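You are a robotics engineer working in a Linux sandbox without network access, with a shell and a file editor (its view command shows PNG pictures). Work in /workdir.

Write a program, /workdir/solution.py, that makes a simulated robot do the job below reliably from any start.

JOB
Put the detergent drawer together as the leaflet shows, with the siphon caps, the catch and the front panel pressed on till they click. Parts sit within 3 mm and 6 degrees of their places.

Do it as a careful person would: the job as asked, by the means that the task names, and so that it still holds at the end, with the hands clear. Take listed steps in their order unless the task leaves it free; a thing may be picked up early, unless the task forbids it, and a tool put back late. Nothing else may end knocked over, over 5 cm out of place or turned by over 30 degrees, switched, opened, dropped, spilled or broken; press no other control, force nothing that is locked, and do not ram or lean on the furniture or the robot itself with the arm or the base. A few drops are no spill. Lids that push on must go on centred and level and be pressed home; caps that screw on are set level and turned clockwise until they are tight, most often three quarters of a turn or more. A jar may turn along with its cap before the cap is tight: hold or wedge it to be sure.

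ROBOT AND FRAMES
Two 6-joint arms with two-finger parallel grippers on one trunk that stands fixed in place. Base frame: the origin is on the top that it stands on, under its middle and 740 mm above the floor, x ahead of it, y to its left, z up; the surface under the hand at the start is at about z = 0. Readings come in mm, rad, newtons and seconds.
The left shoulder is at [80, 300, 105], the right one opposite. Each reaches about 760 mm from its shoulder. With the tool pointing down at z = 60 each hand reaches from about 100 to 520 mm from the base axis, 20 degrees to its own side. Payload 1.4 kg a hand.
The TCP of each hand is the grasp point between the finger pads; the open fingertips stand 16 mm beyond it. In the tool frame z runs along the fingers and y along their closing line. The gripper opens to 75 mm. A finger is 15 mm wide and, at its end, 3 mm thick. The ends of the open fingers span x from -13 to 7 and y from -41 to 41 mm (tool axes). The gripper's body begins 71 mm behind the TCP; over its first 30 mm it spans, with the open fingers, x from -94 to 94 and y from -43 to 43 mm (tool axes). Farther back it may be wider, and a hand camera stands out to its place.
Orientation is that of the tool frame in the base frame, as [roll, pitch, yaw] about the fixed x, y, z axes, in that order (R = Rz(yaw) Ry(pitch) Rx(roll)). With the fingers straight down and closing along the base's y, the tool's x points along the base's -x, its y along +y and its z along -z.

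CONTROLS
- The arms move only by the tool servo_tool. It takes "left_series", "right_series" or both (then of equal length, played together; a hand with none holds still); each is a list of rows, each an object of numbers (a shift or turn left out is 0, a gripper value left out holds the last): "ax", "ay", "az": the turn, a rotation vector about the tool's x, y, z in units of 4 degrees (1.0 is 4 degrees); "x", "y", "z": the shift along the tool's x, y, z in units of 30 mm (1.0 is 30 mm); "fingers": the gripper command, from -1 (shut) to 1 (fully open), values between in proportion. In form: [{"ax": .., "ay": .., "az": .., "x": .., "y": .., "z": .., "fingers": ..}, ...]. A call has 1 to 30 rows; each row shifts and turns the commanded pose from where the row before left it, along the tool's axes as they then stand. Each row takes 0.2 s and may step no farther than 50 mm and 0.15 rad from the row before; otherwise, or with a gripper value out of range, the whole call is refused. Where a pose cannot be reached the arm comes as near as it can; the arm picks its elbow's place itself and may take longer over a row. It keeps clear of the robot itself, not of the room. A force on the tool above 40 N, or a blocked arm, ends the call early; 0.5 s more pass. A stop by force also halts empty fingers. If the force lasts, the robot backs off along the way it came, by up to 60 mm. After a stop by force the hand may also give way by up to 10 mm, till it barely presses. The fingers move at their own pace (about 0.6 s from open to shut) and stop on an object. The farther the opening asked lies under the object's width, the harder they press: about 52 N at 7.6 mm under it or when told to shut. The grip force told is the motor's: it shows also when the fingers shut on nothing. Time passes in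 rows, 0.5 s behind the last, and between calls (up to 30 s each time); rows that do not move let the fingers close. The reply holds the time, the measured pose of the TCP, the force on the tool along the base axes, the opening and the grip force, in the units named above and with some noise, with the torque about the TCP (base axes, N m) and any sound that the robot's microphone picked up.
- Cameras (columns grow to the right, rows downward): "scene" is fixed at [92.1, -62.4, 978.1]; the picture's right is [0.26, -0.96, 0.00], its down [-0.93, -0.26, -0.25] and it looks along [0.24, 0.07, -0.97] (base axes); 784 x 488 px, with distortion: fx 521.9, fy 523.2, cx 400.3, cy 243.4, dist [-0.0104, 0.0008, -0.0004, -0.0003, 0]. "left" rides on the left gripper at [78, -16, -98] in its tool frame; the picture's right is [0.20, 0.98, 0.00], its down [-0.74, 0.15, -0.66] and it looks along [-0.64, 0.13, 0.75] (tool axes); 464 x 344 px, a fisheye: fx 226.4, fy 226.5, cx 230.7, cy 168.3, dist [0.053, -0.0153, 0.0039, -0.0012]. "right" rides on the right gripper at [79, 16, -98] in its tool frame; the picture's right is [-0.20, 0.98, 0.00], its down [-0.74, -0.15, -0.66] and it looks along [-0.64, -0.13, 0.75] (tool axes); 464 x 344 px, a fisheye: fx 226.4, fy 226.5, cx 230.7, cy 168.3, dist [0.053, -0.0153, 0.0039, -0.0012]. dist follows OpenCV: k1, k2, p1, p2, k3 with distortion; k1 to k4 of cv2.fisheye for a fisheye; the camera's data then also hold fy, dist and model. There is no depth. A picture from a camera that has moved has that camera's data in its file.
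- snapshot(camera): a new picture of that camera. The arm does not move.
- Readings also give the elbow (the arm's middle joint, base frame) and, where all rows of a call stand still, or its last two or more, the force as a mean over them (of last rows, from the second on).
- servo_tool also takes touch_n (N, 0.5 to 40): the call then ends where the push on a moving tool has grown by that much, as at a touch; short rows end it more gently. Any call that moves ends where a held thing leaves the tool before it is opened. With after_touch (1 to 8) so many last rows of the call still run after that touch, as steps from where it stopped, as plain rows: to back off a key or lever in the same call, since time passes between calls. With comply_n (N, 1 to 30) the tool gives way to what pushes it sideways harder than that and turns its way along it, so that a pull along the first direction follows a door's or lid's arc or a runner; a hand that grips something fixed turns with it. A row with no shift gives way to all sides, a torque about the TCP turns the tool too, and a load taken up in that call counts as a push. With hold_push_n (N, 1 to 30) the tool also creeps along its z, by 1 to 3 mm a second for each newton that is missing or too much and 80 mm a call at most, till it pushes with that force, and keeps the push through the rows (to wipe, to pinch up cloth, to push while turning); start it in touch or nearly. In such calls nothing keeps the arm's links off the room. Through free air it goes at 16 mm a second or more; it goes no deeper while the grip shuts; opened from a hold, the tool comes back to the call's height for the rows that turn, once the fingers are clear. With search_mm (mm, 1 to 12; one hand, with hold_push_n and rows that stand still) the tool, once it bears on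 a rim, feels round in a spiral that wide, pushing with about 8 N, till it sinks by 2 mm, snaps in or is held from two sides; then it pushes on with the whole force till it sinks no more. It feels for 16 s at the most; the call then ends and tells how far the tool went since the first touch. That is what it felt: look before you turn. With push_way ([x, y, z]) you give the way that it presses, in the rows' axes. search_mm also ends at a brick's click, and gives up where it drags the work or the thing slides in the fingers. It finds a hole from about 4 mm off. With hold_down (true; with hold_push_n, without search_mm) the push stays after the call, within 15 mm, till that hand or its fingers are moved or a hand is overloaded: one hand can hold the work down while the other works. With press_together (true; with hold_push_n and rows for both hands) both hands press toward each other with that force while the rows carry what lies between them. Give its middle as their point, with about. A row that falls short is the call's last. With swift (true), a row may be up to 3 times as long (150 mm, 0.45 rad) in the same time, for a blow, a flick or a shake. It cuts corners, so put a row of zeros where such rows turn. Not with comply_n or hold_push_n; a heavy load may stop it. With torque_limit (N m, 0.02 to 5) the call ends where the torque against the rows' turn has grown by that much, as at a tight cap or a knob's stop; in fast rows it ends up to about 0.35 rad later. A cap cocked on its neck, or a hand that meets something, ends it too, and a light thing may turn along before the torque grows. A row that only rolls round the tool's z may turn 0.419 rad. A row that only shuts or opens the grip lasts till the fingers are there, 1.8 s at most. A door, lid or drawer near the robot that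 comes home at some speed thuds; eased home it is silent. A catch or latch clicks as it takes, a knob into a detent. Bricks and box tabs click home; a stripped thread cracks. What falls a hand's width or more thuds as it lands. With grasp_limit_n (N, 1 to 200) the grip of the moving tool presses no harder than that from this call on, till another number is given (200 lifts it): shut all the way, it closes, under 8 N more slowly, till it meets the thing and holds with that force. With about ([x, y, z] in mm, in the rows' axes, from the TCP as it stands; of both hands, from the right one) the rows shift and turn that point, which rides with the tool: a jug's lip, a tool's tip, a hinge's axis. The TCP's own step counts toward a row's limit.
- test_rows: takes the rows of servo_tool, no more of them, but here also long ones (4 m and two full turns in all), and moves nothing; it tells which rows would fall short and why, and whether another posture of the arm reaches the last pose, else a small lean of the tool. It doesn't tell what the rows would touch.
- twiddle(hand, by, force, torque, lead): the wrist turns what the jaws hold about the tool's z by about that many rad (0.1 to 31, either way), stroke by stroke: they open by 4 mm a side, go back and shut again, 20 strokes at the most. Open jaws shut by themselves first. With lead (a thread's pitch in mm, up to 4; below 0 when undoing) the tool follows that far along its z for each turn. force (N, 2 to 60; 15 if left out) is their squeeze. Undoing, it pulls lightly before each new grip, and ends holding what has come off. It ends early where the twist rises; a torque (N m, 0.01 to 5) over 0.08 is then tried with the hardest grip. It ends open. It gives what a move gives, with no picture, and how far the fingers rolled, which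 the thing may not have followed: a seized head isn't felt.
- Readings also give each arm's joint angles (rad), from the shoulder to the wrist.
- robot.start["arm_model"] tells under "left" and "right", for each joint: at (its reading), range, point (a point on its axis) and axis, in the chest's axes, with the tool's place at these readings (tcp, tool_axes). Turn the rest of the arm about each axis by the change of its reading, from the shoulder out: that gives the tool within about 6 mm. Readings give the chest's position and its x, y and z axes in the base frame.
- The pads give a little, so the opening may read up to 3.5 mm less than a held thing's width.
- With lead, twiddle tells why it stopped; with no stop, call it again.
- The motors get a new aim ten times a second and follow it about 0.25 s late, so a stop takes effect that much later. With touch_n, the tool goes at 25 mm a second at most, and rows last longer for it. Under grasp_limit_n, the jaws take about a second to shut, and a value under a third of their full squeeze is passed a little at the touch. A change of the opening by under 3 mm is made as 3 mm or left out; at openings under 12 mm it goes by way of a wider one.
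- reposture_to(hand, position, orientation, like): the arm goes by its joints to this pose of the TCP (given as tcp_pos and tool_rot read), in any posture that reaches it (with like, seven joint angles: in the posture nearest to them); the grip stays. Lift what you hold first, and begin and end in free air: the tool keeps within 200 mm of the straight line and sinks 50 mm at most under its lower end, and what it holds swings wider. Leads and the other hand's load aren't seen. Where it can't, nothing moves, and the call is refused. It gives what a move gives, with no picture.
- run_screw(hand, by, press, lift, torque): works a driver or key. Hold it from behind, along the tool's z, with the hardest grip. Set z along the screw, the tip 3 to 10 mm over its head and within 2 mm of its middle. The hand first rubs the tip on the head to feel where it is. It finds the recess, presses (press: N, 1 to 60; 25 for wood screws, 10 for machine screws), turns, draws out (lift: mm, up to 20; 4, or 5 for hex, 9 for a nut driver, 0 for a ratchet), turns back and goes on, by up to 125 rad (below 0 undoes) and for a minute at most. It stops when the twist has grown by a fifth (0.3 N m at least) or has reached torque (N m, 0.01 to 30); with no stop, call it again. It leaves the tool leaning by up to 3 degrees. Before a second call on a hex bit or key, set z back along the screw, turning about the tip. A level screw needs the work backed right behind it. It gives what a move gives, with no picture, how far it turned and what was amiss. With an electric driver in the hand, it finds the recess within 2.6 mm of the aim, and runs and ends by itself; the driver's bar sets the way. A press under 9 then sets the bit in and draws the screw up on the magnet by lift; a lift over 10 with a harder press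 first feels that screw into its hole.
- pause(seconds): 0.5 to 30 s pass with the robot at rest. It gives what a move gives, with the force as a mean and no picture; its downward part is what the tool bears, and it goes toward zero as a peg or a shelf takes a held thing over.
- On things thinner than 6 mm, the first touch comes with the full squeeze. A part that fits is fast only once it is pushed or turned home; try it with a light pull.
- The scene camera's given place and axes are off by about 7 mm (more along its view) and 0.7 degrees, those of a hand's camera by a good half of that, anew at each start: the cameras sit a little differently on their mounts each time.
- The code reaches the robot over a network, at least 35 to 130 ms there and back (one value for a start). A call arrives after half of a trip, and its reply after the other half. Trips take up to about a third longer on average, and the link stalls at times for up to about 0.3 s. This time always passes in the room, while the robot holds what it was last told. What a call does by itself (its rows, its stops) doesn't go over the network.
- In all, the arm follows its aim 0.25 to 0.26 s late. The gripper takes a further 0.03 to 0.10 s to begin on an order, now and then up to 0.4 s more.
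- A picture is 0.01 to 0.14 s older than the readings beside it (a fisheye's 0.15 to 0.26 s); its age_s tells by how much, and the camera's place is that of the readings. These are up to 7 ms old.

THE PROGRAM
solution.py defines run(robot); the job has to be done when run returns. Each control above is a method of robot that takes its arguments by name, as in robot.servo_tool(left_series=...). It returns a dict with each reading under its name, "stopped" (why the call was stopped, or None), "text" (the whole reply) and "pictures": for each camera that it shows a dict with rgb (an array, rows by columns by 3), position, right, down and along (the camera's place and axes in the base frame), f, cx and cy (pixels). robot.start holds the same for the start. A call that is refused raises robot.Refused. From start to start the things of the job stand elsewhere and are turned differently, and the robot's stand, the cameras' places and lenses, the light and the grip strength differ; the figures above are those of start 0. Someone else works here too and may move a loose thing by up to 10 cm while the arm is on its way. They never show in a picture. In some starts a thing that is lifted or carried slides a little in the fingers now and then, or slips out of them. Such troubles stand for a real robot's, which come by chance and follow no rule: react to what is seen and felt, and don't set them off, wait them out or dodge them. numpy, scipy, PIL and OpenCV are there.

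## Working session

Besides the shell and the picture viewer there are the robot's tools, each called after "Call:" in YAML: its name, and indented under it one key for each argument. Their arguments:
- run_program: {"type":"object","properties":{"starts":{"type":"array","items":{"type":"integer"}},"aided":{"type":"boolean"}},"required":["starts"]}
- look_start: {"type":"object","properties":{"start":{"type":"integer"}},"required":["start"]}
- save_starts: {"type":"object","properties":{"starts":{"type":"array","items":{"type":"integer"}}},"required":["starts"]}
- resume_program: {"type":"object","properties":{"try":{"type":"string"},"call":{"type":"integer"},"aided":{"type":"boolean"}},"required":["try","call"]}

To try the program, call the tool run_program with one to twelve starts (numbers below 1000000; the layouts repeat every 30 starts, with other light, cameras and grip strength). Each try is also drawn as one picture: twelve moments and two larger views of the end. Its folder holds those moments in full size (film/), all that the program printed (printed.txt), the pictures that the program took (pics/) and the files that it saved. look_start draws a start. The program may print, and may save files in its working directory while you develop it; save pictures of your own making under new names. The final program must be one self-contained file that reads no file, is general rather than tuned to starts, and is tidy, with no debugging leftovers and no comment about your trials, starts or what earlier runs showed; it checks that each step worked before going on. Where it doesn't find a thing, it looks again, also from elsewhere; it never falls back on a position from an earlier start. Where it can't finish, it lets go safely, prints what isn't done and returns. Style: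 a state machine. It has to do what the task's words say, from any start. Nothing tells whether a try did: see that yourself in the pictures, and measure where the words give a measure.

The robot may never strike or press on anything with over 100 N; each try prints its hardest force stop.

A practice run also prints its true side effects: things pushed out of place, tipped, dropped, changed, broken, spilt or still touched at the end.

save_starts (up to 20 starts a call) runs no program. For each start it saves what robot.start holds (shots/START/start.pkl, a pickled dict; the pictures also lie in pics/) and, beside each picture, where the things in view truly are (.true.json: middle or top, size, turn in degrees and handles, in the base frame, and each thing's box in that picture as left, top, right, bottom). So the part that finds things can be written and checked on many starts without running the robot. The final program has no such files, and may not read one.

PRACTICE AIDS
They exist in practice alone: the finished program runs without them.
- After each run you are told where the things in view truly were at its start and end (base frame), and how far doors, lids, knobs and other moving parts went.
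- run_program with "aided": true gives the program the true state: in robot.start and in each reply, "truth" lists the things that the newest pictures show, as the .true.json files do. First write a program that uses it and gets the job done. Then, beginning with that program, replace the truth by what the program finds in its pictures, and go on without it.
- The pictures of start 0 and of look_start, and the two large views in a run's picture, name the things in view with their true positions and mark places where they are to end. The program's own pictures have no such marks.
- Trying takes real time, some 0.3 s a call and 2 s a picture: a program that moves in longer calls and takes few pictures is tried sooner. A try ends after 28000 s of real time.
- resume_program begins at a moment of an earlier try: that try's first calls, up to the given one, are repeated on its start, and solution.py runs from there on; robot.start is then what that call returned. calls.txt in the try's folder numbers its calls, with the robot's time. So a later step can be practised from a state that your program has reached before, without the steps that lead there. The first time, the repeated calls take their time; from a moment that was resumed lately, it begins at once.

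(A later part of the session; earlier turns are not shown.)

```bash
cd /workdir; cat src/h_*.py; cat dev/trace.py dev/guard.py
```

```text
# ---------------------------------------------------------------- the job

class Step:
    """A part, what it goes into, its place there, and how high above that it begins to engage."""

    def __init__(self, part, host, home, entry, clicks=False):
        self.part, self.host, self.home, self.entry, self.clicks = part, host, pose(None, home), entry, clicks


STEPS = [Step("panel", "drawer", (0, -121, 0), 46, True),
         Step("catch", "drawer", (36.45, 92.2, 30), 16, True),
         Step("gate", "drawer", (-29.5, 65.3, FLOOR), 43),
         Step("basket", "drawer", (-29.5, -76.5, FLOOR), 43),
         Step("bleach cup", "drawer", (36.5, 26.7, FLOOR), 43),
         Step("softener cup", "drawer", (36.5, -61.5, FLOOR), 43),
         Step("first cap", "bleach cup", (0, 0, 3), 43, True),
         Step("second cap", "softener cup", (0, 0, 3), 43, True)]

OVER_OWN_SIDE = np.array([-0.70, -0.25, 1.95, 1.2, 0.7, 1.8])
OVER_MIDDLE = np.array([0.63, 0, 1.4, 1.3, 1.32, 1.45])
ASIDE = PARKED - 0.6 * np.eye(6)[0]
HOVER = 3.5
TRIES = 10


class Job:
    """The state machine: each state is a method that returns the next one."""

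    def __init__(self, robot):
        self.world, self.rng = World(robot), np.random.default_rng(0)
        self.steps, self.undone = list(STEPS), []
        self.step = self.part = self.host = self.arm = None
        self.tries = self.failures = 0

    def run(self):
        state = self.survey
        while state:
            try:
                state = state()
            except Halted as reason:
                print("halted:", reason)
                self.failures += 1
                state = self.recover if self.failures < 3 * TRIES else None
        for name in self.undone + [step.part for step in self.steps]:
            print("not done:", name)

    # -- moves that the states share

    def go(self, arm, goal, width=None):
        """Takes an arm to a posture, over all that is in the way."""
        if not arm.aim_known:
            arm.reset_aim()
        path = route(Room(self.world), arm, goal, OPEN if self.world.load(arm) is None else round(arm.width), self.rng)
        if path is None:
            raise Halted("no way for the %s arm" % arm.hand)
        arm.follow(path, width)

    def park(self, arm):
        if np.abs(arm.q - ASIDE).max() > 0.1:
            self.go(arm, ASIDE, 0)

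    def rise(self, arm):
        arm.follow(ladder(Room(self.world), arm, arm.tool.world(), round(arm.width))[1:])

    def view(self, arms, points, distances=(200, 300), judge=lambda rays: rays[:, 2]):
        """Brings the camera of one of these arms to see the points; returns that arm, or None."""
        room = Room(self.world)
        views = [(cost, q, arm) for arm in arms for cost, q in viewpoints(room, arm, points, distances, self.rng, judge)]
        for _, q, arm in sorted(views, key=lambda view: view[0]):
            path = route(room, arm, q, OPEN, self.rng)
            if path is not None:
                arm.follow(path, 0)
                return arm

    def around(self, point):
        return [t for t in self.world.things.values() if t is self.part or np.linalg.norm((t.middle() - point)[:2]) < 150 + t.kind.shape.radius]

    def come_down(self, goal, height, watched, tolerance, helper=None):
        """Brings the tool to this height over its goal, looking and correcting; tells whether that came close enough."""
        arm = self.arm
        run_up = arm.run_up(shifted(goal(), height * EZ))
        for _ in range(6):
            arm.approach(arm.joints_for(shifted(goal(), height * EZ)), run_up)
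            for camera in (arm, helper) if helper else (arm,):
                self.world.look(camera, watched)
            self.miss = self.off_goal(goal(), height)
            if self.miss < tolerance:
                return True
        return self.miss < 2 * tolerance

    def off_goal(self, goal, height):
        """How far the fingertips, or the foot of what they hold, are from being straight over their goal."""
        corners = self.part.kind.shape.hull.corners
        points = apply(self.part.pose, corners[corners[:, 2] < 1]) if self.part.held() else tip_points(20)[::8]
        gaps = apply(self.arm.tool.world(), points) - apply(goal, points) - height * EZ
        return np.linalg.norm(gaps * [1, 1, 0.3], axis=1).max()

    def sink(self, distance, step):
        """Lowers the tool in a straight line; returns how far it went."""
        arm, start = self.arm, self.arm.tool.world()
        path = np.array([arm.joints_for(shifted(start, -d * EZ)) for d in np.linspace(0, distance, int(distance / step) + 2)[1:]])
        arm.play(path + arm.aim - arm.q if arm.way.any() else path)
        return start[2, 3] - arm.tool.world()[2, 3]

    def height_over(self, goal):
        return apply(self.arm.tool.world(), PAD)[2] - apply(goal, PAD)[2]

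    def holds(self):
        return self.leave.width - 5 < self.arm.width < self.leave.width + 3

    def place(self):
        """Where the part is to be left."""
        return self.host.world() @ self.seat if self.final else self.leave.place

    def tool_at_place(self):
        return self.place() @ inv(self.part.pose)

    # -- the states

    def survey(self):
        """Looks over the table from both hands and from above."""
        world = self.world
        for arm in world.arms:
            arm.follow([raised(arm.q, arm.q[1] + 0.25), OVER_OWN_SIDE], 0)
        for camera in (None, *world.arms):
            world.look(camera)
        for arm in world.arms:
            arm.follow([OVER_MIDDLE])
            world.look(arm)
            arm.follow([ASIDE])
        world.look()
        return self.search

    def search(self):
        """Looks from elsewhere for what is missing."""
        world = self.world
        wanted = [self.part] if self.part else list(world.things.values())
        spots = np.array(grid((160, 420), (-450, -150, 150, 450), [20])) + self.rng.normal(size=(8, 3)) * [30, 30, 0]
        if self.part:
            spots = np.vstack([self.part.middle() * [1, 1, 0] + 20 * EZ] * 2 + [spots])
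            spots = spots[np.argsort(np.linalg.norm(spots - spots[0], axis=1))]
        for spot in spots:
            if all(thing.known for thing in wanted):
                break
            arm = self.view(world.arms, spot[None], (300, 400))
            if arm:
                world.look(arm)
                self.park(arm)
            world.look()
        return self.plan if self.part else self.next_step

    def next_step(self):
        if not self.steps:
            return self.finish
        self.step, self.tries = self.steps[0], 0
        self.part, self.host = self.world.things[self.step.part], self.world.things[self.step.host]
        return self.plan if self.host.known and (self.host.fitted or self.host is self.world.drawer) else self.give_up

    def give_up(self):
        self.undone.append(self.steps.pop(0).part)
        return self.next_step

    def plan(self):
        """Chooses the arm and the grip, and whether the part has to be set down for a new grip."""
        self.tries += 1
        if self.tries > TRIES:
            return self.give_up
        if not self.part.known:
            return self.search
        stroke = self.step.entry + HOVER + 8
        plan = plan_move(self.world, self.part, self.host.world() @ self.step.home, stroke, self.rng, 0.3 * max(self.tries - 3, 0))
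        if plan is None:
            return self.inspect
        self.take, self.leave, self.final = plan
        self.arm, self.seat = self.take.arm, inv(self.host.world()) @ self.leave.place
        self.grasp = self.take.grasp
        self.part.turn_over(inv(self.part.world()) @ self.take.place)
        return self.reach

    def inspect(self):
        """Has a closer look at the part."""
        arm = self.view(self.world.arms, apply(self.part.world(), self.part.kind.surface))
        self.world.look(arm)
        return self.plan

    def reach(self):
        """Goes over the part and makes sure that it is still there."""
        world, arm, part = self.world, self.arm, self.part
        self.park(world.other(arm))
        before = part.world()
        self.go(arm, ladder(Room(world), arm, before @ self.grasp, OPEN)[-1], OPEN)
        world.look(arm, self.around(part.middle()))
        if not world.seen(part):
            return self.inspect if part.known else self.search
        if apart(part.kind, before, part.world()) > 12:
            return self.plan
        return self.grip

    def grip(self):
        """Comes down round the part, shuts the fingers and lifts it."""
        world, arm, part, room = self.world, self.arm, self.part, Room(self.world)

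        def goal():
            return part.world() @ self.grasp

        width = self.opening(room, goal(), self.take.width)
        if width is None:
            return self.plan
        above = ladder(room, arm, shifted(goal(), (self.take.stroke + 6) * EZ), width)
        arm.follow(above[::-2] + above[:1], width)
        if not self.come_down(goal, self.take.stroke, [part], 1.2):
            self.rise(arm)
            return self.plan
        self.sink(self.height_over(goal()) - 0.5, 5)
        world.look(arm, [part])
        if self.height_over(goal()) > 0.8:
            self.sink(self.height_over(goal()), 1)
        arm.fingers(max(self.take.width - 8, 0))
        part.pinch(arm, self.grasp)
        if not self.holds():
            return self.recover
        self.rise(arm)
        return self.carry

    def opening(self, room, tool, width):
        """The widest useful opening that fits at a tool pose."""
        q = self.arm.joints_for(tool)
        gaps = {min(width + more, OPEN): room.near_gap(self.arm, q, min(width + more, OPEN)) for more in (20, 14, 10, 7)}
        return next((w for w, gap in gaps.items() if gap > min(max(gaps.values()) - 0.1, 0) and gap > -2), None)

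    def carry(self):
        """Takes the part over its place."""
        world, arm, part = self.world, self.arm, self.part
        world.look(arm, [part])
        if not self.holds():
            return self.recover
        self.go(arm, ladder(Room(world), arm, self.tool_at_place(), round(arm.width))[-1])
        part.unsettle(0.5, 1)
        world.look(arm, self.around(self.place()[:3, 3]))
        if not self.holds():
            return self.recover
        return self.align if self.final else self.set_down

    def set_down(self):
        """Stands the part on the table."""
        arm = self.arm
        above = ladder(Room(self.world), arm, shifted(self.tool_at_place(), 22 * EZ), round(arm.width))
        arm.follow(above[::-2] + above[:1])
        self.come_down(self.tool_at_place, 10, [self.part], 1.5)
        self.sink(self.height_over(self.tool_at_place()) + 1.5, 2)
        return self.release

    def align(self):
        """Brings the part just over its seat, watched by both hands' cameras."""
        world, arm, part = self.world, self.arm, self.part
        height = self.step.entry + HOVER
        above = ladder(Room(world), arm, shifted(self.tool_at_place(), (height + 12) * EZ), round(arm.width))
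        arm.follow(above[::-2] + above[:1])
        own = unit((part.middle() - arm.camera.world()[:3, 3]) * [1, 1, 0])
        self.helper = self.view([world.other(arm)], apply(part.world(), part.kind.surface), (200, 330),
                                lambda rays: 2 * (rays @ own) ** 2 + 2 * (rays[:, 2] + 0.6) ** 2)
        self.come_down(self.tool_at_place, height, [part, self.host], 0.45, self.helper)
        return self.insert

    def insert(self):
        """Lowers the part into its seat."""
        depth = self.height_over(self.tool_at_place()) - self.step.entry + 7
        went = self.sink(depth, 1.5)
        self.world.drawer.unsettle(0.5, 0.3)
        if went < depth - 3.5:
            self.tries += 1
            self.rise(self.arm)
            return self.align if self.tries < TRIES else self.release
        self.sink(self.height_over(self.tool_at_place()) + 2, 3)
        return self.press if self.step.clicks else self.release

    def press(self):
        """Pushes the part straight down until it clicks."""
        arm = self.arm
        arm.heard, rest, tool = "", arm.aim, arm.tool.world()
        point, down = apply(self.part.pose, self.part.kind.shape.middle), -tool[2, :3]
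        sunk = arm.joints_for(shifted(tool, -EZ)) - arm.q
        force = 0
        for more in (8, 16, 23, 29, 34):
            arm.play([rest + f / 10 * sunk + arm.bending(point, f * down) for f in np.linspace(force, more, 4)[1:]])
            force = more
            if "click" in arm.heard:
                break
        arm.play([rest + arm.bending(point, f * down) for f in np.linspace(force, 0, 4)[1:]])
        return self.release

    def release(self):
        """Lets go and draws the hand up."""
        world, arm, part = self.world, self.arm, self.part
        if self.final:
            world.drawer.unsettle(1, 0.5)
            world.look(arm, [part])
            part.move_to(self.host)
            part.unsettle(0.7, 1)
            part.fitted = True
        else:
            part.lay(levelled(part.kind, part.world(), max(part.kind.rests, key=lambda r: r[2, :3] @ part.world()[2, :3])), 3, 4)
        arm.fingers(self.opening(Room(world), arm.tool.world(), self.leave.width) or self.leave.width + 8)
        self.rise(arm)
        world.drawer.unsettle(0.5, 0.3)
        world.look(arm, [part])
        return self.check if self.final else self.plan

    def check(self):
        """Sees whether the part sits where it belongs."""
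        world, part = self.world, self.part
        if self.helper:
            world.look(self.helper, [part])
        self.error = offset(inv(self.seat) @ part.pose)
        self.steps.pop(0)
        return self.next_step

    def recover(self):
        """After a halt or a lost grip: lets go, gets clear and finds out how things stand."""
        world = self.world
        for arm in world.arms:
            if self.part and self.part.parent is arm.tool:
                self.part.move_to(None)
                self.part.known = False
                arm.fingers(min(self.leave.width + 12, OPEN))
            self.rise(arm)
        return self.search

    def finish(self):
        for arm in self.world.arms:
            self.park(arm)
        self.world.look()


def run(robot):
    Job(robot).run()


# ---- development only: tracing
import pickle as _pk, time as _tm, os as _os
_os.makedirs('ov', exist_ok=True)
_LOG = open('log.pkl', 'wb'); _FULL = open('trace.txt', 'w'); _N = [0, 0.0, _tm.process_time()]
np.set_printoptions(linewidth=200, suppress=True, precision=2)
def say(*a, loud=False):
    line = '[%d %.0fs] ' % (_N[0], _N[1]) + ' '.join(str(x) for x in a); _FULL.write(line + '\n'); _FULL.flush()
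    if loud: print(line)
def six(v): return np.r_[v[:3], v[3:] / DEG].round(2)
class _Logged:
    def __init__(s, robot): s._r = robot; s.start, s.Refused = robot.start, robot.Refused; _pk.dump(('start', {}, robot.start), _LOG)
    def __getattr__(s, name):
        def call(**k):
            r = getattr(s._r, name)(**k); _N[0] += 1; _N[1] = r.get('time_s', _N[1]); _pk.dump((name, k, r), _LOG); _LOG.flush()
            if name == 'snapshot': _truth[:] = r.get('truth', [])
            else:
                extra = [l for l in r['text'].splitlines() if not l.startswith(('time_s', 'left', 'right', 'chest'))]
                h = k.get('hand') or ('left' if 'left_series' in k else 'right')
                say('   ', name[:5], h[0], len(k.get(h + '_series', [])), 'rows', r[h + '_tcp_pos'], 'F', r[h + '_contact_force'], 'w', r[h + '_gripper_width'], r[h + '_finger_force'], r['stopped'] or '', *extra)
            return r
        return call
def _overlay(W, z=2):
    v = W.view; im = cv2.resize(v.rgb[:, :, ::-1], None, fx=z, fy=z, interpolation=cv2.INTER_CUBIC); back = inv(W.camera.world())
    for t in W.known():
        if W.seen(t) or t in _tried:
            try: o = Outline(v, t.kind.shape, t.kind.colour, back @ t.world(), t.world()[2, :3], [(a, back @ b, c) for a, b, c in W.screens(t, t.world())])
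            except Exception: continue
            for u in o.uv: cv2.circle(im, tuple(int(a) for a in ((u + .5) * z - .5) * 16), 10, (0, 255, 0) if W.seen(t) else (0, 0, 255), -1, cv2.LINE_AA, 4)
    im = im[::-1, ::-1].copy() if v.fisheye else im
    cv2.putText(im, '%d' % _N[0], (5, 25), 0, 0.9, (0, 255, 255), 2); return im
_tried, _notes, _truth = [], [], []
def _wrap(cls, name, after):
    inner = getattr(cls, name)
    def outer(self, *a, **k):
        r = inner(self, *a, **k); after(self, r, *a, **k); return r
    outer.__name__ = name; setattr(cls, name, outer)
_NAMES = {'drawer':'detergent drawer','leaflet':'detergent drawer leaflet','panel':'drawer front panel','basket':'tablet basket','catch':'release catch','gate':'liquid gate','first cap':'siphon cap','second cap':'siphon cap'}
def _versus(t):
    c = [x for x in _truth if x['name'] == _NAMES.get(t.name, t.name)]
    if not c or t.kind is LEAFLET: return ''
    m = t.middle(); x = min(c, key=lambda x: np.linalg.norm(m - x['centre'])); T = t.world()
    return '%s(%.0f %.0f %.0f t%.0f/%.0f y%.0f/%.0f)' % (t.name.split()[0], *(m - x['centre']), np.arccos(np.clip(T[2, 2], -1, 1)) / DEG, x['tilt'], np.arctan2(T[1, 0], T[0, 0]) / DEG, x['yaw'])
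def _dump(W):
    names = {id(t): n for n, t in W.things.items()}; names.update({id(a.tool): a.hand for a in W.arms})
    return dict(cov=W.belief.cov.copy(), overhead=W.overhead.pose, arms=[(a.q, a.errors.copy(), a.width, a.tool.pose, a.camera.pose) for a in W.arms],
                things={n: ({k: v for k, v in vars(t).items() if k not in ('belief', 'parent', 'kind')}, names.get(id(t.parent))) for n, t in W.things.items()}, looks=W.looks)
_look0 = World.look
def _look1(W, arm=None, only=None):
    _pk.dump(('belief', dict(arm=arm and arm.hand, only=only and [t.name for t in only], n=_N[0] + 1), _dump(W)), _LOG); return _look0(W, arm, only)
World.look = _look1
def _looked(W, r, arm=None, only=None):
    say('  look', arm.hand if arm else 'scene', ' '.join(_notes), ' '.join('%s:MISS(%.2f)' % (t.name, t.score) for t in set(_tried) if not W.seen(t)), '| unknown:', *[t.name for t in W.things.values() if not t.known])
    if _truth: say('    vs truth', *[_versus(t) for t in W.things.values() if W.seen(t) or t in _tried])
    if OVERLAYS: cv2.imwrite('ov/%04d.jpg' % _N[0], _overlay(W))
    del _tried[:], _notes[:]
OVERLAYS = globals().get('OVERLAYS', False)
_wrap(World, 'look', _looked)
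_wrap(World, 'follow', lambda W, r, t: r or _tried.append(t))
_wrap(World, 'fuse', lambda W, r, s, f, c, sh: _notes.append('%s:%.2f/%.0f%%/x%.0f' % (getattr(f, 'name', 'fingers').split()[0], s.score, 100 * s.seen, W.surprise)))
def _off(J, r, goal, height):
    T = J.arm.tool.world(); g = shifted(goal, height * EZ); pt = apply(J.part.pose, [0, 0, 0]) if J.part.held() else PAD
    sl = J.part.within(J.host)[1] if J.part.held() else J.arm.tool.within(J.part)[1]
    say('  off %.2f' % r, (apply(T, pt) - apply(g, pt)).round(2), (turn_of(T[:3, :3] @ g[:3, :3].T) / DEG).round(2), 'sd', six(np.sqrt(np.diag(sl @ J.world.belief.cov @ sl.T))), 'lead', (J.arm.lead * 1000).round(), 'inhand', six(offset(J.part.pose @ J.grasp)) if J.part.held() else '')
_wrap(Job, 'off_goal', _off)
_wrap(Job, 'sink', lambda J, r, d, s: say('  sink %.1f went %.1f' % (d, r), 'vs seat', six(offset(inv(J.place()) @ J.part.world())) if J.part.held() else ''))
_KINDS = {n: v for n, v in list(globals().items()) if isinstance(v, Kind)}
class _Saver(_pk.Pickler):
    def persistent_id(s, o):
        if isinstance(o, _Logged): return 'robot'
        if isinstance(o, View): return 'none'
        if isinstance(o, Kind): return next(n for n, v in _KINDS.items() if v is o)
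        if isinstance(o, Step): return 'step:' + o.part
        if isinstance(o, type) and globals().get(o.__name__) is o: return o.__name__
class _Loader(_pk.Unpickler):
    def persistent_load(s, n): return s.robot if n == 'robot' else None if n == 'none' else next(x for x in _ALL if x.part == n[5:]) if n.startswith('step:') else globals()[n]
def load_job(path, robot):
    l = _Loader(open(path, 'rb')); l.robot = robot; return l.load()
_ALL = globals().get('_ALL', STEPS)
_os.makedirs('jobs', exist_ok=True)
def _state(name):
    inner = getattr(Job, name)
    def outer(J):
        _Saver(open('jobs/%d_%s.pkl' % (_N[0], name), 'wb')).dump(J)
        say(name, J.part.name if J.part else '', 'cpu %.0f' % (_tm.process_time() - _N[2]), loud=name in ('recover', 'search', 'inspect', 'give_up', 'finish'))
        r = inner(J)
        if name == 'plan' and r.__name__ == 'reach':
            tl = lambda st: '%+d' % round(np.degrees(np.arccos(-(st.place @ st.grasp)[2, 2])) * np.sign((st.place @ st.grasp)[2, 0] + 1e-9))
            say('plan', J.part.name, J.arm.hand, 'w', J.take.width, 'pad', apply(J.take.grasp, PAD).round(), tl(J.take), tl(J.leave), J.part.middle().round(), 'final' if J.final else J.leave.place[:3, 3].round(), loud=True)
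        if name == 'check': say('checked', J.part.name, 'tries', J.tries, six(offset(inv(J.seat) @ J.part.pose)), J.arm.heard[:60], loud=True)
        return r
    outer.__name__ = name; setattr(Job, name, outer)
for _n, _f in list(vars(Job).items()):
    if callable(_f) and _f.__code__.co_argcount == 1 and _n not in ('run', 'holds', 'place', 'tool_at_place') and _f.__name__ == _n and _f.__code__.co_name != 'outer' and _f.__code__.co_firstlineno >= Job.survey.__code__.co_firstlineno * (Job.survey.__code__.co_name != 'outer'): _state(_n)
_plain_run = run
def run(robot):
    if 'RESUME' not in globals(): return _plain_run(_Logged(robot))
    folder, n, state = RESUME; _N[0] = n
    J = load_job('/workdir/runs/%s/jobs/%d_%s.pkl' % (folder, n, state), _Logged(robot))
    J.survey = globals().get('resumed', lambda J: lambda: getattr(J, state))(J); J.run()


# ---- development only: watchdog
import faulthandler as _fh, time as _time, sys as _sys
_inner_run = run
class _Guarded:
    def __init__(s, robot, limit):
        s._r, s._end = robot, _time.time() + limit
        s.start, s.Refused = robot.start, robot.Refused
    def __getattr__(s, name):
        def call(**k):
            if _time.time() > s._end: raise SystemExit('watchdog: whole run too long')
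            _fh.dump_traceback_later(400, exit=True, file=_sys.__stderr__)
            r = getattr(s._r, name)(**k)
            _fh.dump_traceback_later(150, exit=True, file=_sys.__stderr__)
            return r
        return call
def run(robot):
    _fh.dump_traceback_later(150, exit=True, file=_sys.__stderr__)
    try: _inner_run(_Guarded(robot, globals().get('LIMIT', 600)))
    finally: _fh.cancel_dump_traceback_later()
```

```bash
cd /workdir; cat dev/tr.sh dev/ov.py dev/crop.py dev/rl.py dev/replay.py dev/fake.py; ls runs/012_start1 runs/012_start1/pics | head -40; cat runs/012_start1/printed.txt | cut -c1-250 | head -70
```

```text
#!/bin/bash
# tr.sh run from to [exclude-regex] [width]
awk -v a=$2 -v b=$3 '{n=substr($1,2)+0; if(n>=a&&n<=b) print}' /workdir/runs/$1/trace.txt | grep -vE "${4:-zzzz}" | sed -E 's/ +/ /g; s/ \| unknown:$//; s/ stops so far: [0-9]+//; s/ cpu [0-9]+//' | cut -c1-${5:-200}
"ov.py run n n n ...: overlays side by side"
import sys,glob,cv2,numpy as np
d=glob.glob('/workdir/runs/'+sys.argv[1])[0]; ims=[cv2.imread('%s/ov/%04d.jpg'%(d,int(n))) for n in sys.argv[2:]]
ims=[cv2.resize(i,(928,688)) if i.shape[1]!=928 else i for i in ims]
n=2 if len(ims)<5 else 3
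while len(ims)%n: ims.append(ims[0]*0)
im=np.vstack([np.hstack(ims[i:i+n]) for i in range(0,len(ims),n)])
if n==3: im=cv2.resize(im,None,fx=2/3,fy=2/3,interpolation=cv2.INTER_AREA)
cv2.imwrite('/workdir/view/a.png',im)
"crop.py run zoom n:x0,y0,x1,y1 ...: enlarged raw crops, in the coordinates of the overlays"
import sys,cv2,numpy as np
sys.path.insert(0,'/workdir/dev')
from rl import load
C,B=load(sys.argv[1]); z=float(sys.argv[2]); ims=[]
for a in sys.argv[3:]:
    n,_,b=a.partition(':'); p=list(C[int(n)][2]['pictures'].values())[0]; im=p['rgb'][:,:,::-1]
    if p['model']=='fisheye': im=im[::-1,::-1]
    if b: x0,y0,x1,y1=[int(v)//2 for v in b.split(',')]; im=im[y0:y1,x0:x1]
    im=cv2.resize(im,None,fx=z,fy=z,interpolation=cv2.INTER_CUBIC); cv2.putText(im,n,(5,22),0,.8,(0,255,255),2); ims.append(im)
rows=[[]]
for im in ims:
    if sum(i.shape[1] for i in rows[-1])+im.shape[1]>1900 and rows[-1]: rows.append([])
    rows[-1].append(im)
R=[np.hstack([np.pad(i,((0,max(j.shape[0] for j in r)-i.shape[0]),(0,0),(0,0))) for i in r]) for r in rows]
cv2.imwrite('/workdir/view/a.png',np.vstack([np.pad(r,((0,0),(0,max(j.shape[1] for j in R)-r.shape[1]),(0,0))) for r in R]))
"reading a run's log"
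import pickle,glob
def load(run):
    f=open(glob.glob('/workdir/runs/'+run+'*/log.pkl')[0] if '/' not in run else run,'rb'); out=[]
    while True:
        try: out.append(pickle.load(f))
        except Exception: break
    calls=[c for c in out if c[0]!='belief']; beliefs={c[1]['n']:c for c in out if c[0]=='belief'}
    return calls,beliefs
"replay.py run [last call]: runs /workdir/solution.py on a run's logged replies, in /tmp/replay"
import sys,os,shutil
sys.path[:0]=['/workdir','/workdir/dev']
from rl import load
C,B=load(sys.argv[1]); last=int(sys.argv[2]) if len(sys.argv)>2 else len(C)-1
d='/tmp/replay/'+sys.argv[1]; shutil.rmtree(d,ignore_errors=True); os.makedirs(d); os.chdir(d)
import solution
class R:
    start=C[0][2]; n=0
    class Refused(Exception): pass
    def __getattr__(s,name):
        def call(**k):
            R.n+=1
            if R.n>last or C[R.n][0]!=name: raise SystemExit('ends at %d'%R.n)
            return C[R.n][2]
        return call
solution.run(R())
"kinematic stand-in with perfect sight, to test the logic on whole layouts"
from truthw import *
import re
class Fake:
    class Refused(Exception): pass
    def __init__(s,n):
        s.start=start(n); s.r=dict(s.start); s.rows=s.calls=s.pics=0
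        s.T={h:pose(Rotation.from_euler('xyz',s.r[h+'_tool_rot']).as_matrix(),s.r[h+'_tcp_pos']) for h in HANDS}; s.q={h:inverse(h,s.T[h]) for h in HANDS}
    def put(s,h):
        T=forward(h,s.q[h]); s.r[h+'_tcp_pos']=T[:3,3].tolist(); s.r[h+'_tool_rot']=Rotation.from_matrix(T[:3,:3]).as_euler('xyz').tolist()
    def servo_tool(s,**k):
        s.r=dict(s.r,stopped=None,text='sound: click'); s.calls+=1
        for h in HANDS:
            for r in k.get(h+'_series',[]):
                v=np.array([r.get(a,0) for a in('x','y','z','ax','ay','az')])*np.r_[[30]*3,[4*DEG]*3]; assert np.linalg.norm(v[:3])<50 and np.linalg.norm(v[3:])<.15
                s.T[h]=s.T[h]@nudge(v); s.rows+=1; a=inverse(h,s.T[h]); assert leeway(a)>-.01,a
                s.q[h]=np.clip(s.q[h],a+SAG-PLAY,a+SAG+PLAY)
                if 'fingers' in r:
                    w=(r['fingers']+1)*37.6; J=s.job
                    s.r[h+'_gripper_width']=max(w,J.take.width-1) if s.state=='grip' and J.arm.hand==h else w
            s.put(h)
        return s.r
def look(W,arm=None,only=None):
    W.looks+=1; W.robot.pics+=1
    for t in W.known(): t.look=W.looks
World.look=look
def simulate(n,verbose=False):
    f=Fake(n); J=Job(f); f.job=J; W=J.world; L=layout(n)
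    if 'leaflet' not in L: L['leaflet']=pose(about(EZ,-90),[560,-300,0])
    for name,T in L.items():
        if name=='gate': W.gate.known=True
        else: W.things[name].lay(T,1,1)
    state=J.survey; out=[]; t=time.time()
    for i in range(400):
        if not state: break
        f.state=state.__name__
        if verbose: print(f.state,J.part and J.part.name,f.rows)
        if f.state in('inspect','search','recover','give_up') and J.part: out.append(f.state+':'+J.part.name)
        try: state=state()
        except Halted as e: out.append('HALT %s %s %s'%(f.state,J.part and J.part.name,e)); break
        if f.state=='align' and not J.helper: out.append('nohelper:'+J.part.name)
    print(n,'rows',f.rows,'calls',f.calls,'pics',f.pics,'sim %.0f'%(f.rows*.2+f.calls*.6),'cpu %.0f'%(time.time()-t),*out,flush=True)
if __name__=='__main__':
    for n in eval(sys.argv[1]): simulate(n,len(sys.argv)>2)
runs/012_start1:
calls.txt
film
film.png
jobs
log.pkl
ov
pics
printed.txt
solution.py
trace.txt

runs/012_start1/pics:
000_left.json
000_left.png
000_right.json
000_right.png
000_scene.json
000_scene.png
005_scene.json
005_scene.png
006_left.json
006_left.png
008_right.json
008_right.png
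011_left.json
011_left.png
015_right.json
015_right.png
018_scene.json
018_scene.png
020_left.json
020_left.png
024_left.json
024_left.png
026_left.json
026_left.png
029_left.json
029_left.png
033_left.json
[12 38s] search  cpu 14
[12 38s] plan panel left w 11 pad [72. 13. 28.] +0 +0 [290. 238.  14.] [251. 165.  18.]
[35 71s] plan panel left w 11 pad [-72.  14.  28.] +45 -45 [258. 204.  14.] [260. 164.   0.]
[65 116s] plan panel left w 18 pad [ 0. -9. 64.] +0 +0 [264. 160.  36.] final
[201 292s] checked panel tries 10 [ 4.05  1.8  98.72  1.33 -1.34 -0.02] 
[201 292s] plan catch right w 20 pad [ 0.  0. 29.] -15 -15 [ 325. -106.   14.] final
[247 354s] checked catch tries 1 [-0.22 -0.61  3.92 -0.11  0.03  0.51] 
[247 354s] plan gate right w 12 pad [ 0.  0. 58.] -30 -30 [ 392. -306.   37.] final
[289 414s] checked gate tries 1 [ 1.17 -0.32  0.9  -0.29 -0.48 -0.63] 
[289 414s] plan basket left w 46 pad [ 0.  0. 48.] -30 -30 [537.  43.  28.] [ 380. -120.    0.]
[292 424s] search basket cpu 48
[296 440s] plan basket left w 46 pad [ 0.  0. 48.] -30 -30 [537.  48.  28.] [300. 160.   0.]
[327 493s] plan basket left w 50 pad [ 0.  0. 59.] +0 +0 [301. 159.  28.] final
[362 545s] checked basket tries 3 [-0.1  -0.07  2.1  -0.04 -0.5   0.72] 
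[362 545s] plan bleach cup left w 60 pad [ 0.  0. 57.] -15 -15 [428. 168.  28.] final
[409 609s] checked bleach cup tries 1 [ 0.09 -0.22  1.2  -0.05 -0.09  0.31] 
[409 609s] plan softener cup right w 3 pad [  0. -37.  56.] -15 -15 [ 103. -112.   28.] final
[452 675s] checked softener cup tries 1 [-0.39 -0.25  1.98  0.13  0.08 -0.12] 
[452 675s] plan first cap right w 16 pad [ 0.  0. 66.] -41 +45 [ 326. -225.   14.] final
watchdog: whole run too long
```

View /workdir/start0/pics/000_scene.png

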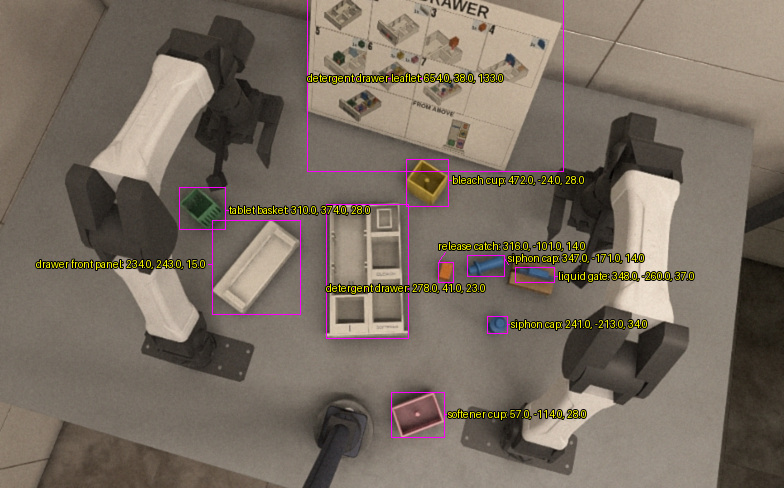

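```bash
cd /workdir; dev/tr.sh 012_start1 65 112 'zzzz' 220
```

```text
[65 116s] look left drawer:0.46/64%/x4 panel:0.64/100%/x7
[65 116s] vs truth drawer(-11 6 -0 t0/0 y-92/-93) panel(-13 3 -0 t0/0 y1/-1)
[65 116s] plan panel
[65 116s] plan panel left w 18 pad [ 0. -9. 64.] +0 +0 [264. 160. 36.] final
[65 116s] reach panel
[66 120s] servo l 17 rows [274.0, 139.5, 108.7] F [-4.2, 5.0, -2.7] w 75.0 0.1 
[67 120s] look left drawer:0.82/67%/x2 panel:0.65/91%/x18 bleach:0.76/89%/x1
[67 120s] vs truth drawer(-11 5 -0 t0/0 y-91/-93) panel(-15 3 -0 t0/0 y0/-1) bleach(-13 6 -0 t0/0 y124/-57)
[67 120s] grip panel
[68 122s] servo l 4 rows [272.9, 142.5, 103.2] F [-0.1, -0.9, 3.4] w 38.1 0.2 
[69 124s] servo l 9 rows [272.7, 142.6, 94.6] F [0.4, 0.4, 2.6] w 38.1 0.2 
[70 124s] look left drawer:0.78/89%/x13 panel:0.64/91%/x10
[70 124s] vs truth drawer(-11 5 -0 t0/0 y-91/-93) panel(-15 3 -0 t0/0 y0/-1)
[70 124s] off 1.61 [ 0.29 1.09 -1.74] [0.42 0.51 0.7 ] sd [0.27 0.24 0.34 0.18 0.21 0.24] lead [ 2. -7. -9. 3. 2. 3.] inhand 
[71 126s] servo l 9 rows [272.6, 141.2, 97.2] F [1.3, 1.3, 3.5] w 38.1 0.1 
[72 126s] look left drawer:0.78/89%/x1 panel:0.65/91%/x2
[72 126s] vs truth drawer(-11 5 -0 t0/0 y-92/-93) panel(-15 3 -0 t0/0 y0/-1)
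[72 126s] off 0.65 [ 0.38 -0.36 0.7 ] [ 0.09 -0.19 0.36] sd [0.26 0.23 0.32 0.17 0.21 0.23] lead [ 2. -5. -8. 3. 0. -3.] inhand 
[73 129s] servo l 7 rows [271.4, 141.6, 71.3] F [0.2, 0.5, 2.6] w 38.1 0.1 
[73 129s] sink 25.1 went 25.8 vs seat 
[74 129s] look left drawer:0.77/82%/x0 panel:0.53/90%/x2
[74 129s] vs truth drawer(-11 5 -0 t0/0 y-92/-93) panel(-15 3 -0 t0/0 y0/-1)
[75 130s] servo l 2 rows [271.5, 141.5, 70.9] F [-1.3, 2.5, 3.6] w 18.9 46.9 
[76 133s] servo l 11 rows [272.2, 141.9, 164.2] F [-3.6, 4.3, -4.0] w 18.9 47.5 
[76 133s] carry panel
[77 133s] look left drawer:0.78/100%/x1 panel:MISS(0.27)
[77 133s] vs truth drawer(-11 5 -0 t0/0 y-92/-93) panel(-13 3 0 t0/0 y1/-1)
[78 137s] servo l 15 rows [230.6, -8.4, 163.9] F [-3.0, 5.8, -4.4] w 18.9 47.0 
[79 137s] look left drawer:0.73/79%/x6 softener:0.78/100%/x5 catch:0.71/78%/x6 panel:MISS(0.46)
[79 137s] vs truth drawer(-11 5 -0 t0/0 y-92/-93) panel(-12 3 -0 t1/1 y-91/-93) softener(-11 0 0 t0/0 y140/139) catch(-9 4 -0 t0/0 y120/-61)
[79 137s] align panel
[80 139s] servo l 5 rows [233.0, -7.9, 137.0] F [2.5, -6.1, 2.5] w 18.9 46.5 
[81 143s] servo r 17 rows [107.3, -107.5, 181.9] F [3.7, -0.7, 2.2] w 0.0 40.7 
[82 146s] servo l 9 rows [232.5, -8.9, 120.9] F [3.9, -6.2, 1.7] w 18.9 46.8 
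[83 146s] look left drawer:0.79/80%/x6 panel:MISS(0.49)
[83 146s] vs truth drawer(-11 5 -0 t0/0 y-92/-93) panel(-11 2 0 t0/1 y-92/-93)
[84 146s] look right drawer:0.47/27%/x7 panel:0.72/88%/x26
[84 146s] vs truth drawer(-11 5 -0 t0/0 y-92/-93) panel(-9 4 3 t3/1 y-92/-93)
[84 146s] off 3.91 [3.83 0.22 0.14] [ 0.88 -2.92 -0.04] sd [0.71 0.6 0.69 0.44 0.39 0.46] lead [ -1. -2. -10. 6. 1. -5.] inhand [-0.27 0.01 -2.85 -3.05 0.81 -0.02]
[85 148s] servo l 9 rows [233.6, -7.6, 121.6] F [4.2, -6.9, 1.7] w 18.9 47.2 
[86 148s] look left drawer:0.80/79%/x1 panel:MISS(0.41)
[86 148s] vs truth drawer(-11 5 -0 t0/0 y-92/-93) panel(-9 3 3 t1/2 y-92/-93)
[87 148s] look right drawer:0.49/30%/x10 panel:0.62/88%/x5
[87 148s] vs truth drawer(-11 5 -0 t0/0 y-92/-93) panel(-8 3 4 t1/2 y-92/-93)
[87 148s] off 2.63 [2.13 0.89 1.63] [ 0.55 -0.35 -0.16] sd [0.57 0.53 0.61 0.36 0.3 0.36] lead [-1. -8. -1. -2. -5. -3.] inhand [-0.41 0.16 -3.67 -3.16 0.94 -0.06]
[88 152s] servo l 9 rows [232.5, -7.2, 121.6] F [4.9, -7.3, 2.4] w 18.9 47.0 
[89 152s] look left drawer:0.80/79%/x1 panel:MISS(0.42)
[89 152s] vs truth drawer(-11 5 -0 t0/0 y-92/-93) panel(-9 4 3 t0/3 y-91/-93)
[90 152s] look right drawer:0.50/30%/x9 panel:0.57/88%/x8
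[90 152s] vs truth drawer(-11 5 -0 t0/0 y-92/-93) panel(-8 4 4 t0/3 y-91/-93)
[90 152s] off 1.44 [0.73 0.62 2.14] [0.02 0.05 0.28] sd [0.5 0.49 0.57 0.32 0.26 0.3 ] lead [ 2. -5. 1. -5. -4. -5.] inhand [-0.62 0.32 -4.33 -3.12 1.05 -0.13]
[91 154s] servo l 9 rows [232.0, -8.3, 126.3] F [4.0, -7.3, 6.3] w 18.7 45.9 
[92 154s] look left drawer:0.80/79%/x2 panel:MISS(0.39)
[92 154s] vs truth drawer(-11 5 -0 t0/0 y-92/-93) panel(-8 4 9 t2/2 y-92/-93)
[93 154s] look right drawer:0.48/25%/x8 panel:0.64/87%/x127
[93 154s] vs truth drawer(-11 5 -0 t0/0 y-92/-93) panel(-9 1 5 t1/2 y-91/-93)
[93 154s] off 4.40 [ 1.26 -3.95 3.47] [ 0.4 -1.1 0.23] sd [0.63 0.55 0.64 0.35 0.31 0.34] lead [ -1. 17. -1. 0. -11. 1.] inhand [-4.72 0.26 -0.83 -3.06 2.49 -0.91]
[94 157s] servo l 9 rows [235.4, -3.7, 124.6] F [4.4, -5.1, 5.1] w 18.7 46.2 
[95 157s] look left drawer:0.79/80%/x2 panel:MISS(0.26)
[95 157s] vs truth drawer(-11 5 -0 t0/0 y-92/-93) panel(-9 0 6 t0/3 y-91/-93)
[96 157s] look right drawer:0.51/29%/x3 panel:0.67/88%/x4
[96 157s] vs truth drawer(-11 5 -0 t0/0 y-92/-93) panel(-9 0 6 t0/3 y-91/-93)
[96 157s] off 4.96 [3.44 0.22 1.92] [ 0.08 -0.24 1.01] sd [0.53 0.52 0.57 0.3 0.25 0.29] lead [ 6. 14. 10. -5. -13. -3.] inhand [-5. 0.3 -0.99 -3.04 2.59 -1.25]
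[97 160s] servo l 9 rows [233.1, -4.4, 124.1] F [4.9, -4.1, 5.8] w 18.7 46.2 
[98 160s] look left drawer:0.80/79%/x1 panel:MISS(0.36)
[98 160s] vs truth drawer(-11 5 -0 t0/0 y-92/-93) panel(-9 1 5 t1/2 y-91/-93)
[99 160s] look right drawer:0.47/30%/x7 panel:0.67/88%/x3
[99 160s] vs truth drawer(-11 5 -0 t0/0 y-92/-93) panel(-9 0 6 t1/2 y-91/-93)
[99 160s] off 2.98 [ 2.06 -0.67 1.75] [-0.08 -0.56 0.51] sd [0.48 0.49 0.54 0.27 0.22 0.26] lead [ 3. 17. 12. -1. -22. -9.] inhand [-5.25 0.41 -1.34 -2.95 2.65 -1.44]
[99 160s] insert panel
[100 164s] servo l 10 rows [231.9, -3.0, 122.1] F [3.5, -2.1, 9.4] w 18.7 46.4 
[100 164s] sink 12.1 went 2.3 vs seat [ 0.64 1.74 49.26 1.27 -1.23 0.56]
[101 166s] servo l 7 rows [231.5, -2.2, 162.2] F [-3.3, 7.9, -5.5] w 18.7 45.9 
[101 166s] align panel
[102 167s] servo l 4 rows [231.7, -3.2, 128.7] F [3.1, -7.5, 3.0] w 18.7 46.1 
[103 170s] servo l 9 rows [230.8, -1.8, 126.8] F [3.1, -6.0, 7.6] w 18.7 45.7 
[104 170s] look left drawer:0.80/82%/x1 panel:MISS(0.35)
[104 170s] vs truth drawer(-10 5 -0 t0/0 y-92/-93) panel(-8 -0 6 t1/2 y-92/-94)
[104 170s] off 3.08 [-0.76 2.4 4.77] [ 0.32 -0.46 -0.33] sd [0.59 0.53 0.63 0.29 0.25 0.28] lead [ -2. 16. 7. -15. -14. -4.] inhand [-5.25 0.41 -1.35 -2.95 2.64 -1.44]
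[105 172s] servo l 9 rows [231.2, -1.5, 126.8] F [2.5, -6.2, 9.9] w 18.7 46.0 
[106 172s] look left drawer:0.79/80%/x1 panel:MISS(0.36)
[106 172s] vs truth drawer(-10 5 -0 t0/0 y-92/-93) panel(-8 0 5 t1/2 y-92/-94)
[106 172s] off 2.81 [-0.31 2.38 4.54] [ 0. -0.47 -0.13] sd [0.57 0.52 0.61 0.28 0.24 0.27] lead [ -4. 31. 5. -22. -21. -4.] inhand [-5.24 0.41 -1.34 -2.95 2.64 -1.44]
[107 175s] servo l 9 rows [231.7, -1.7, 126.2] F [1.5, -5.8, 9.9] w 18.7 46.4 
[108 175s] look left drawer:0.80/80%/x1 panel:MISS(0.38)
[108 175s] vs truth drawer(-10 5 -0 t0/0 y-92/-93) panel(-9 0 5 t0/3 y-92/-94)
[108 175s] off 2.67 [0.02 2.25 4.37] [ 0.21 -0.24 0.09] sd [0.56 0.52 0.61 0.28 0.24 0.27] lead [ -4. 37. 13. -38. -25. -6.] inhand [-5.24 0.41 -1.34 -2.95 2.64 -1.44]
[109 178s] servo l 9 rows [231.7, -3.0, 124.7] F [2.7, -5.3, 11.4] w 18.7 46.2 
[110 178s] look left drawer:0.80/82%/x3 panel:MISS(0.35)
[110 178s] vs truth drawer(-10 5 -0 t0/0 y-92/-93) panel(-9 -0 5 t0/2 y-92/-94)
[110 178s] off 1.43 [-0.25 0.94 3.19] [ 0.04 -0.17 0.1 ] sd [0.56 0.52 0.61 0.28 0.24 0.27] lead [ -5. 40. 19. -47. -27. -8.] inhand [-5.23 0.41 -1.34 -2.95 2.64 -1.44]
[111 181s] servo l 9 rows [231.9, -4.8, 124.7] F [2.8, -3.6, 11.7] w 18.7 46.2 
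[112 181s] look left drawer:0.80/79%/x1 panel:MISS(0.36)
[112 181s] vs truth drawer(-10 5 -0 t0/0 y-92/-93) panel(-8 -0 5 t0/2 y-92/-94)
[112 181s] off 1.75 [ 0.08 -1.39 3.06] [-0.31 -0.18 -0.08] sd [0.55 0.52 0.61 0.28 0.24 0.27] lead [ -7. 43. 28. -52. -27. -9.] inhand [-5.23 0.41 -1.34 -2.95 2.64 -1.44]
```

```bash
cd /workdir; python3 dev/ov.py 012_start1 83 84 
```

```text
(no output)
```

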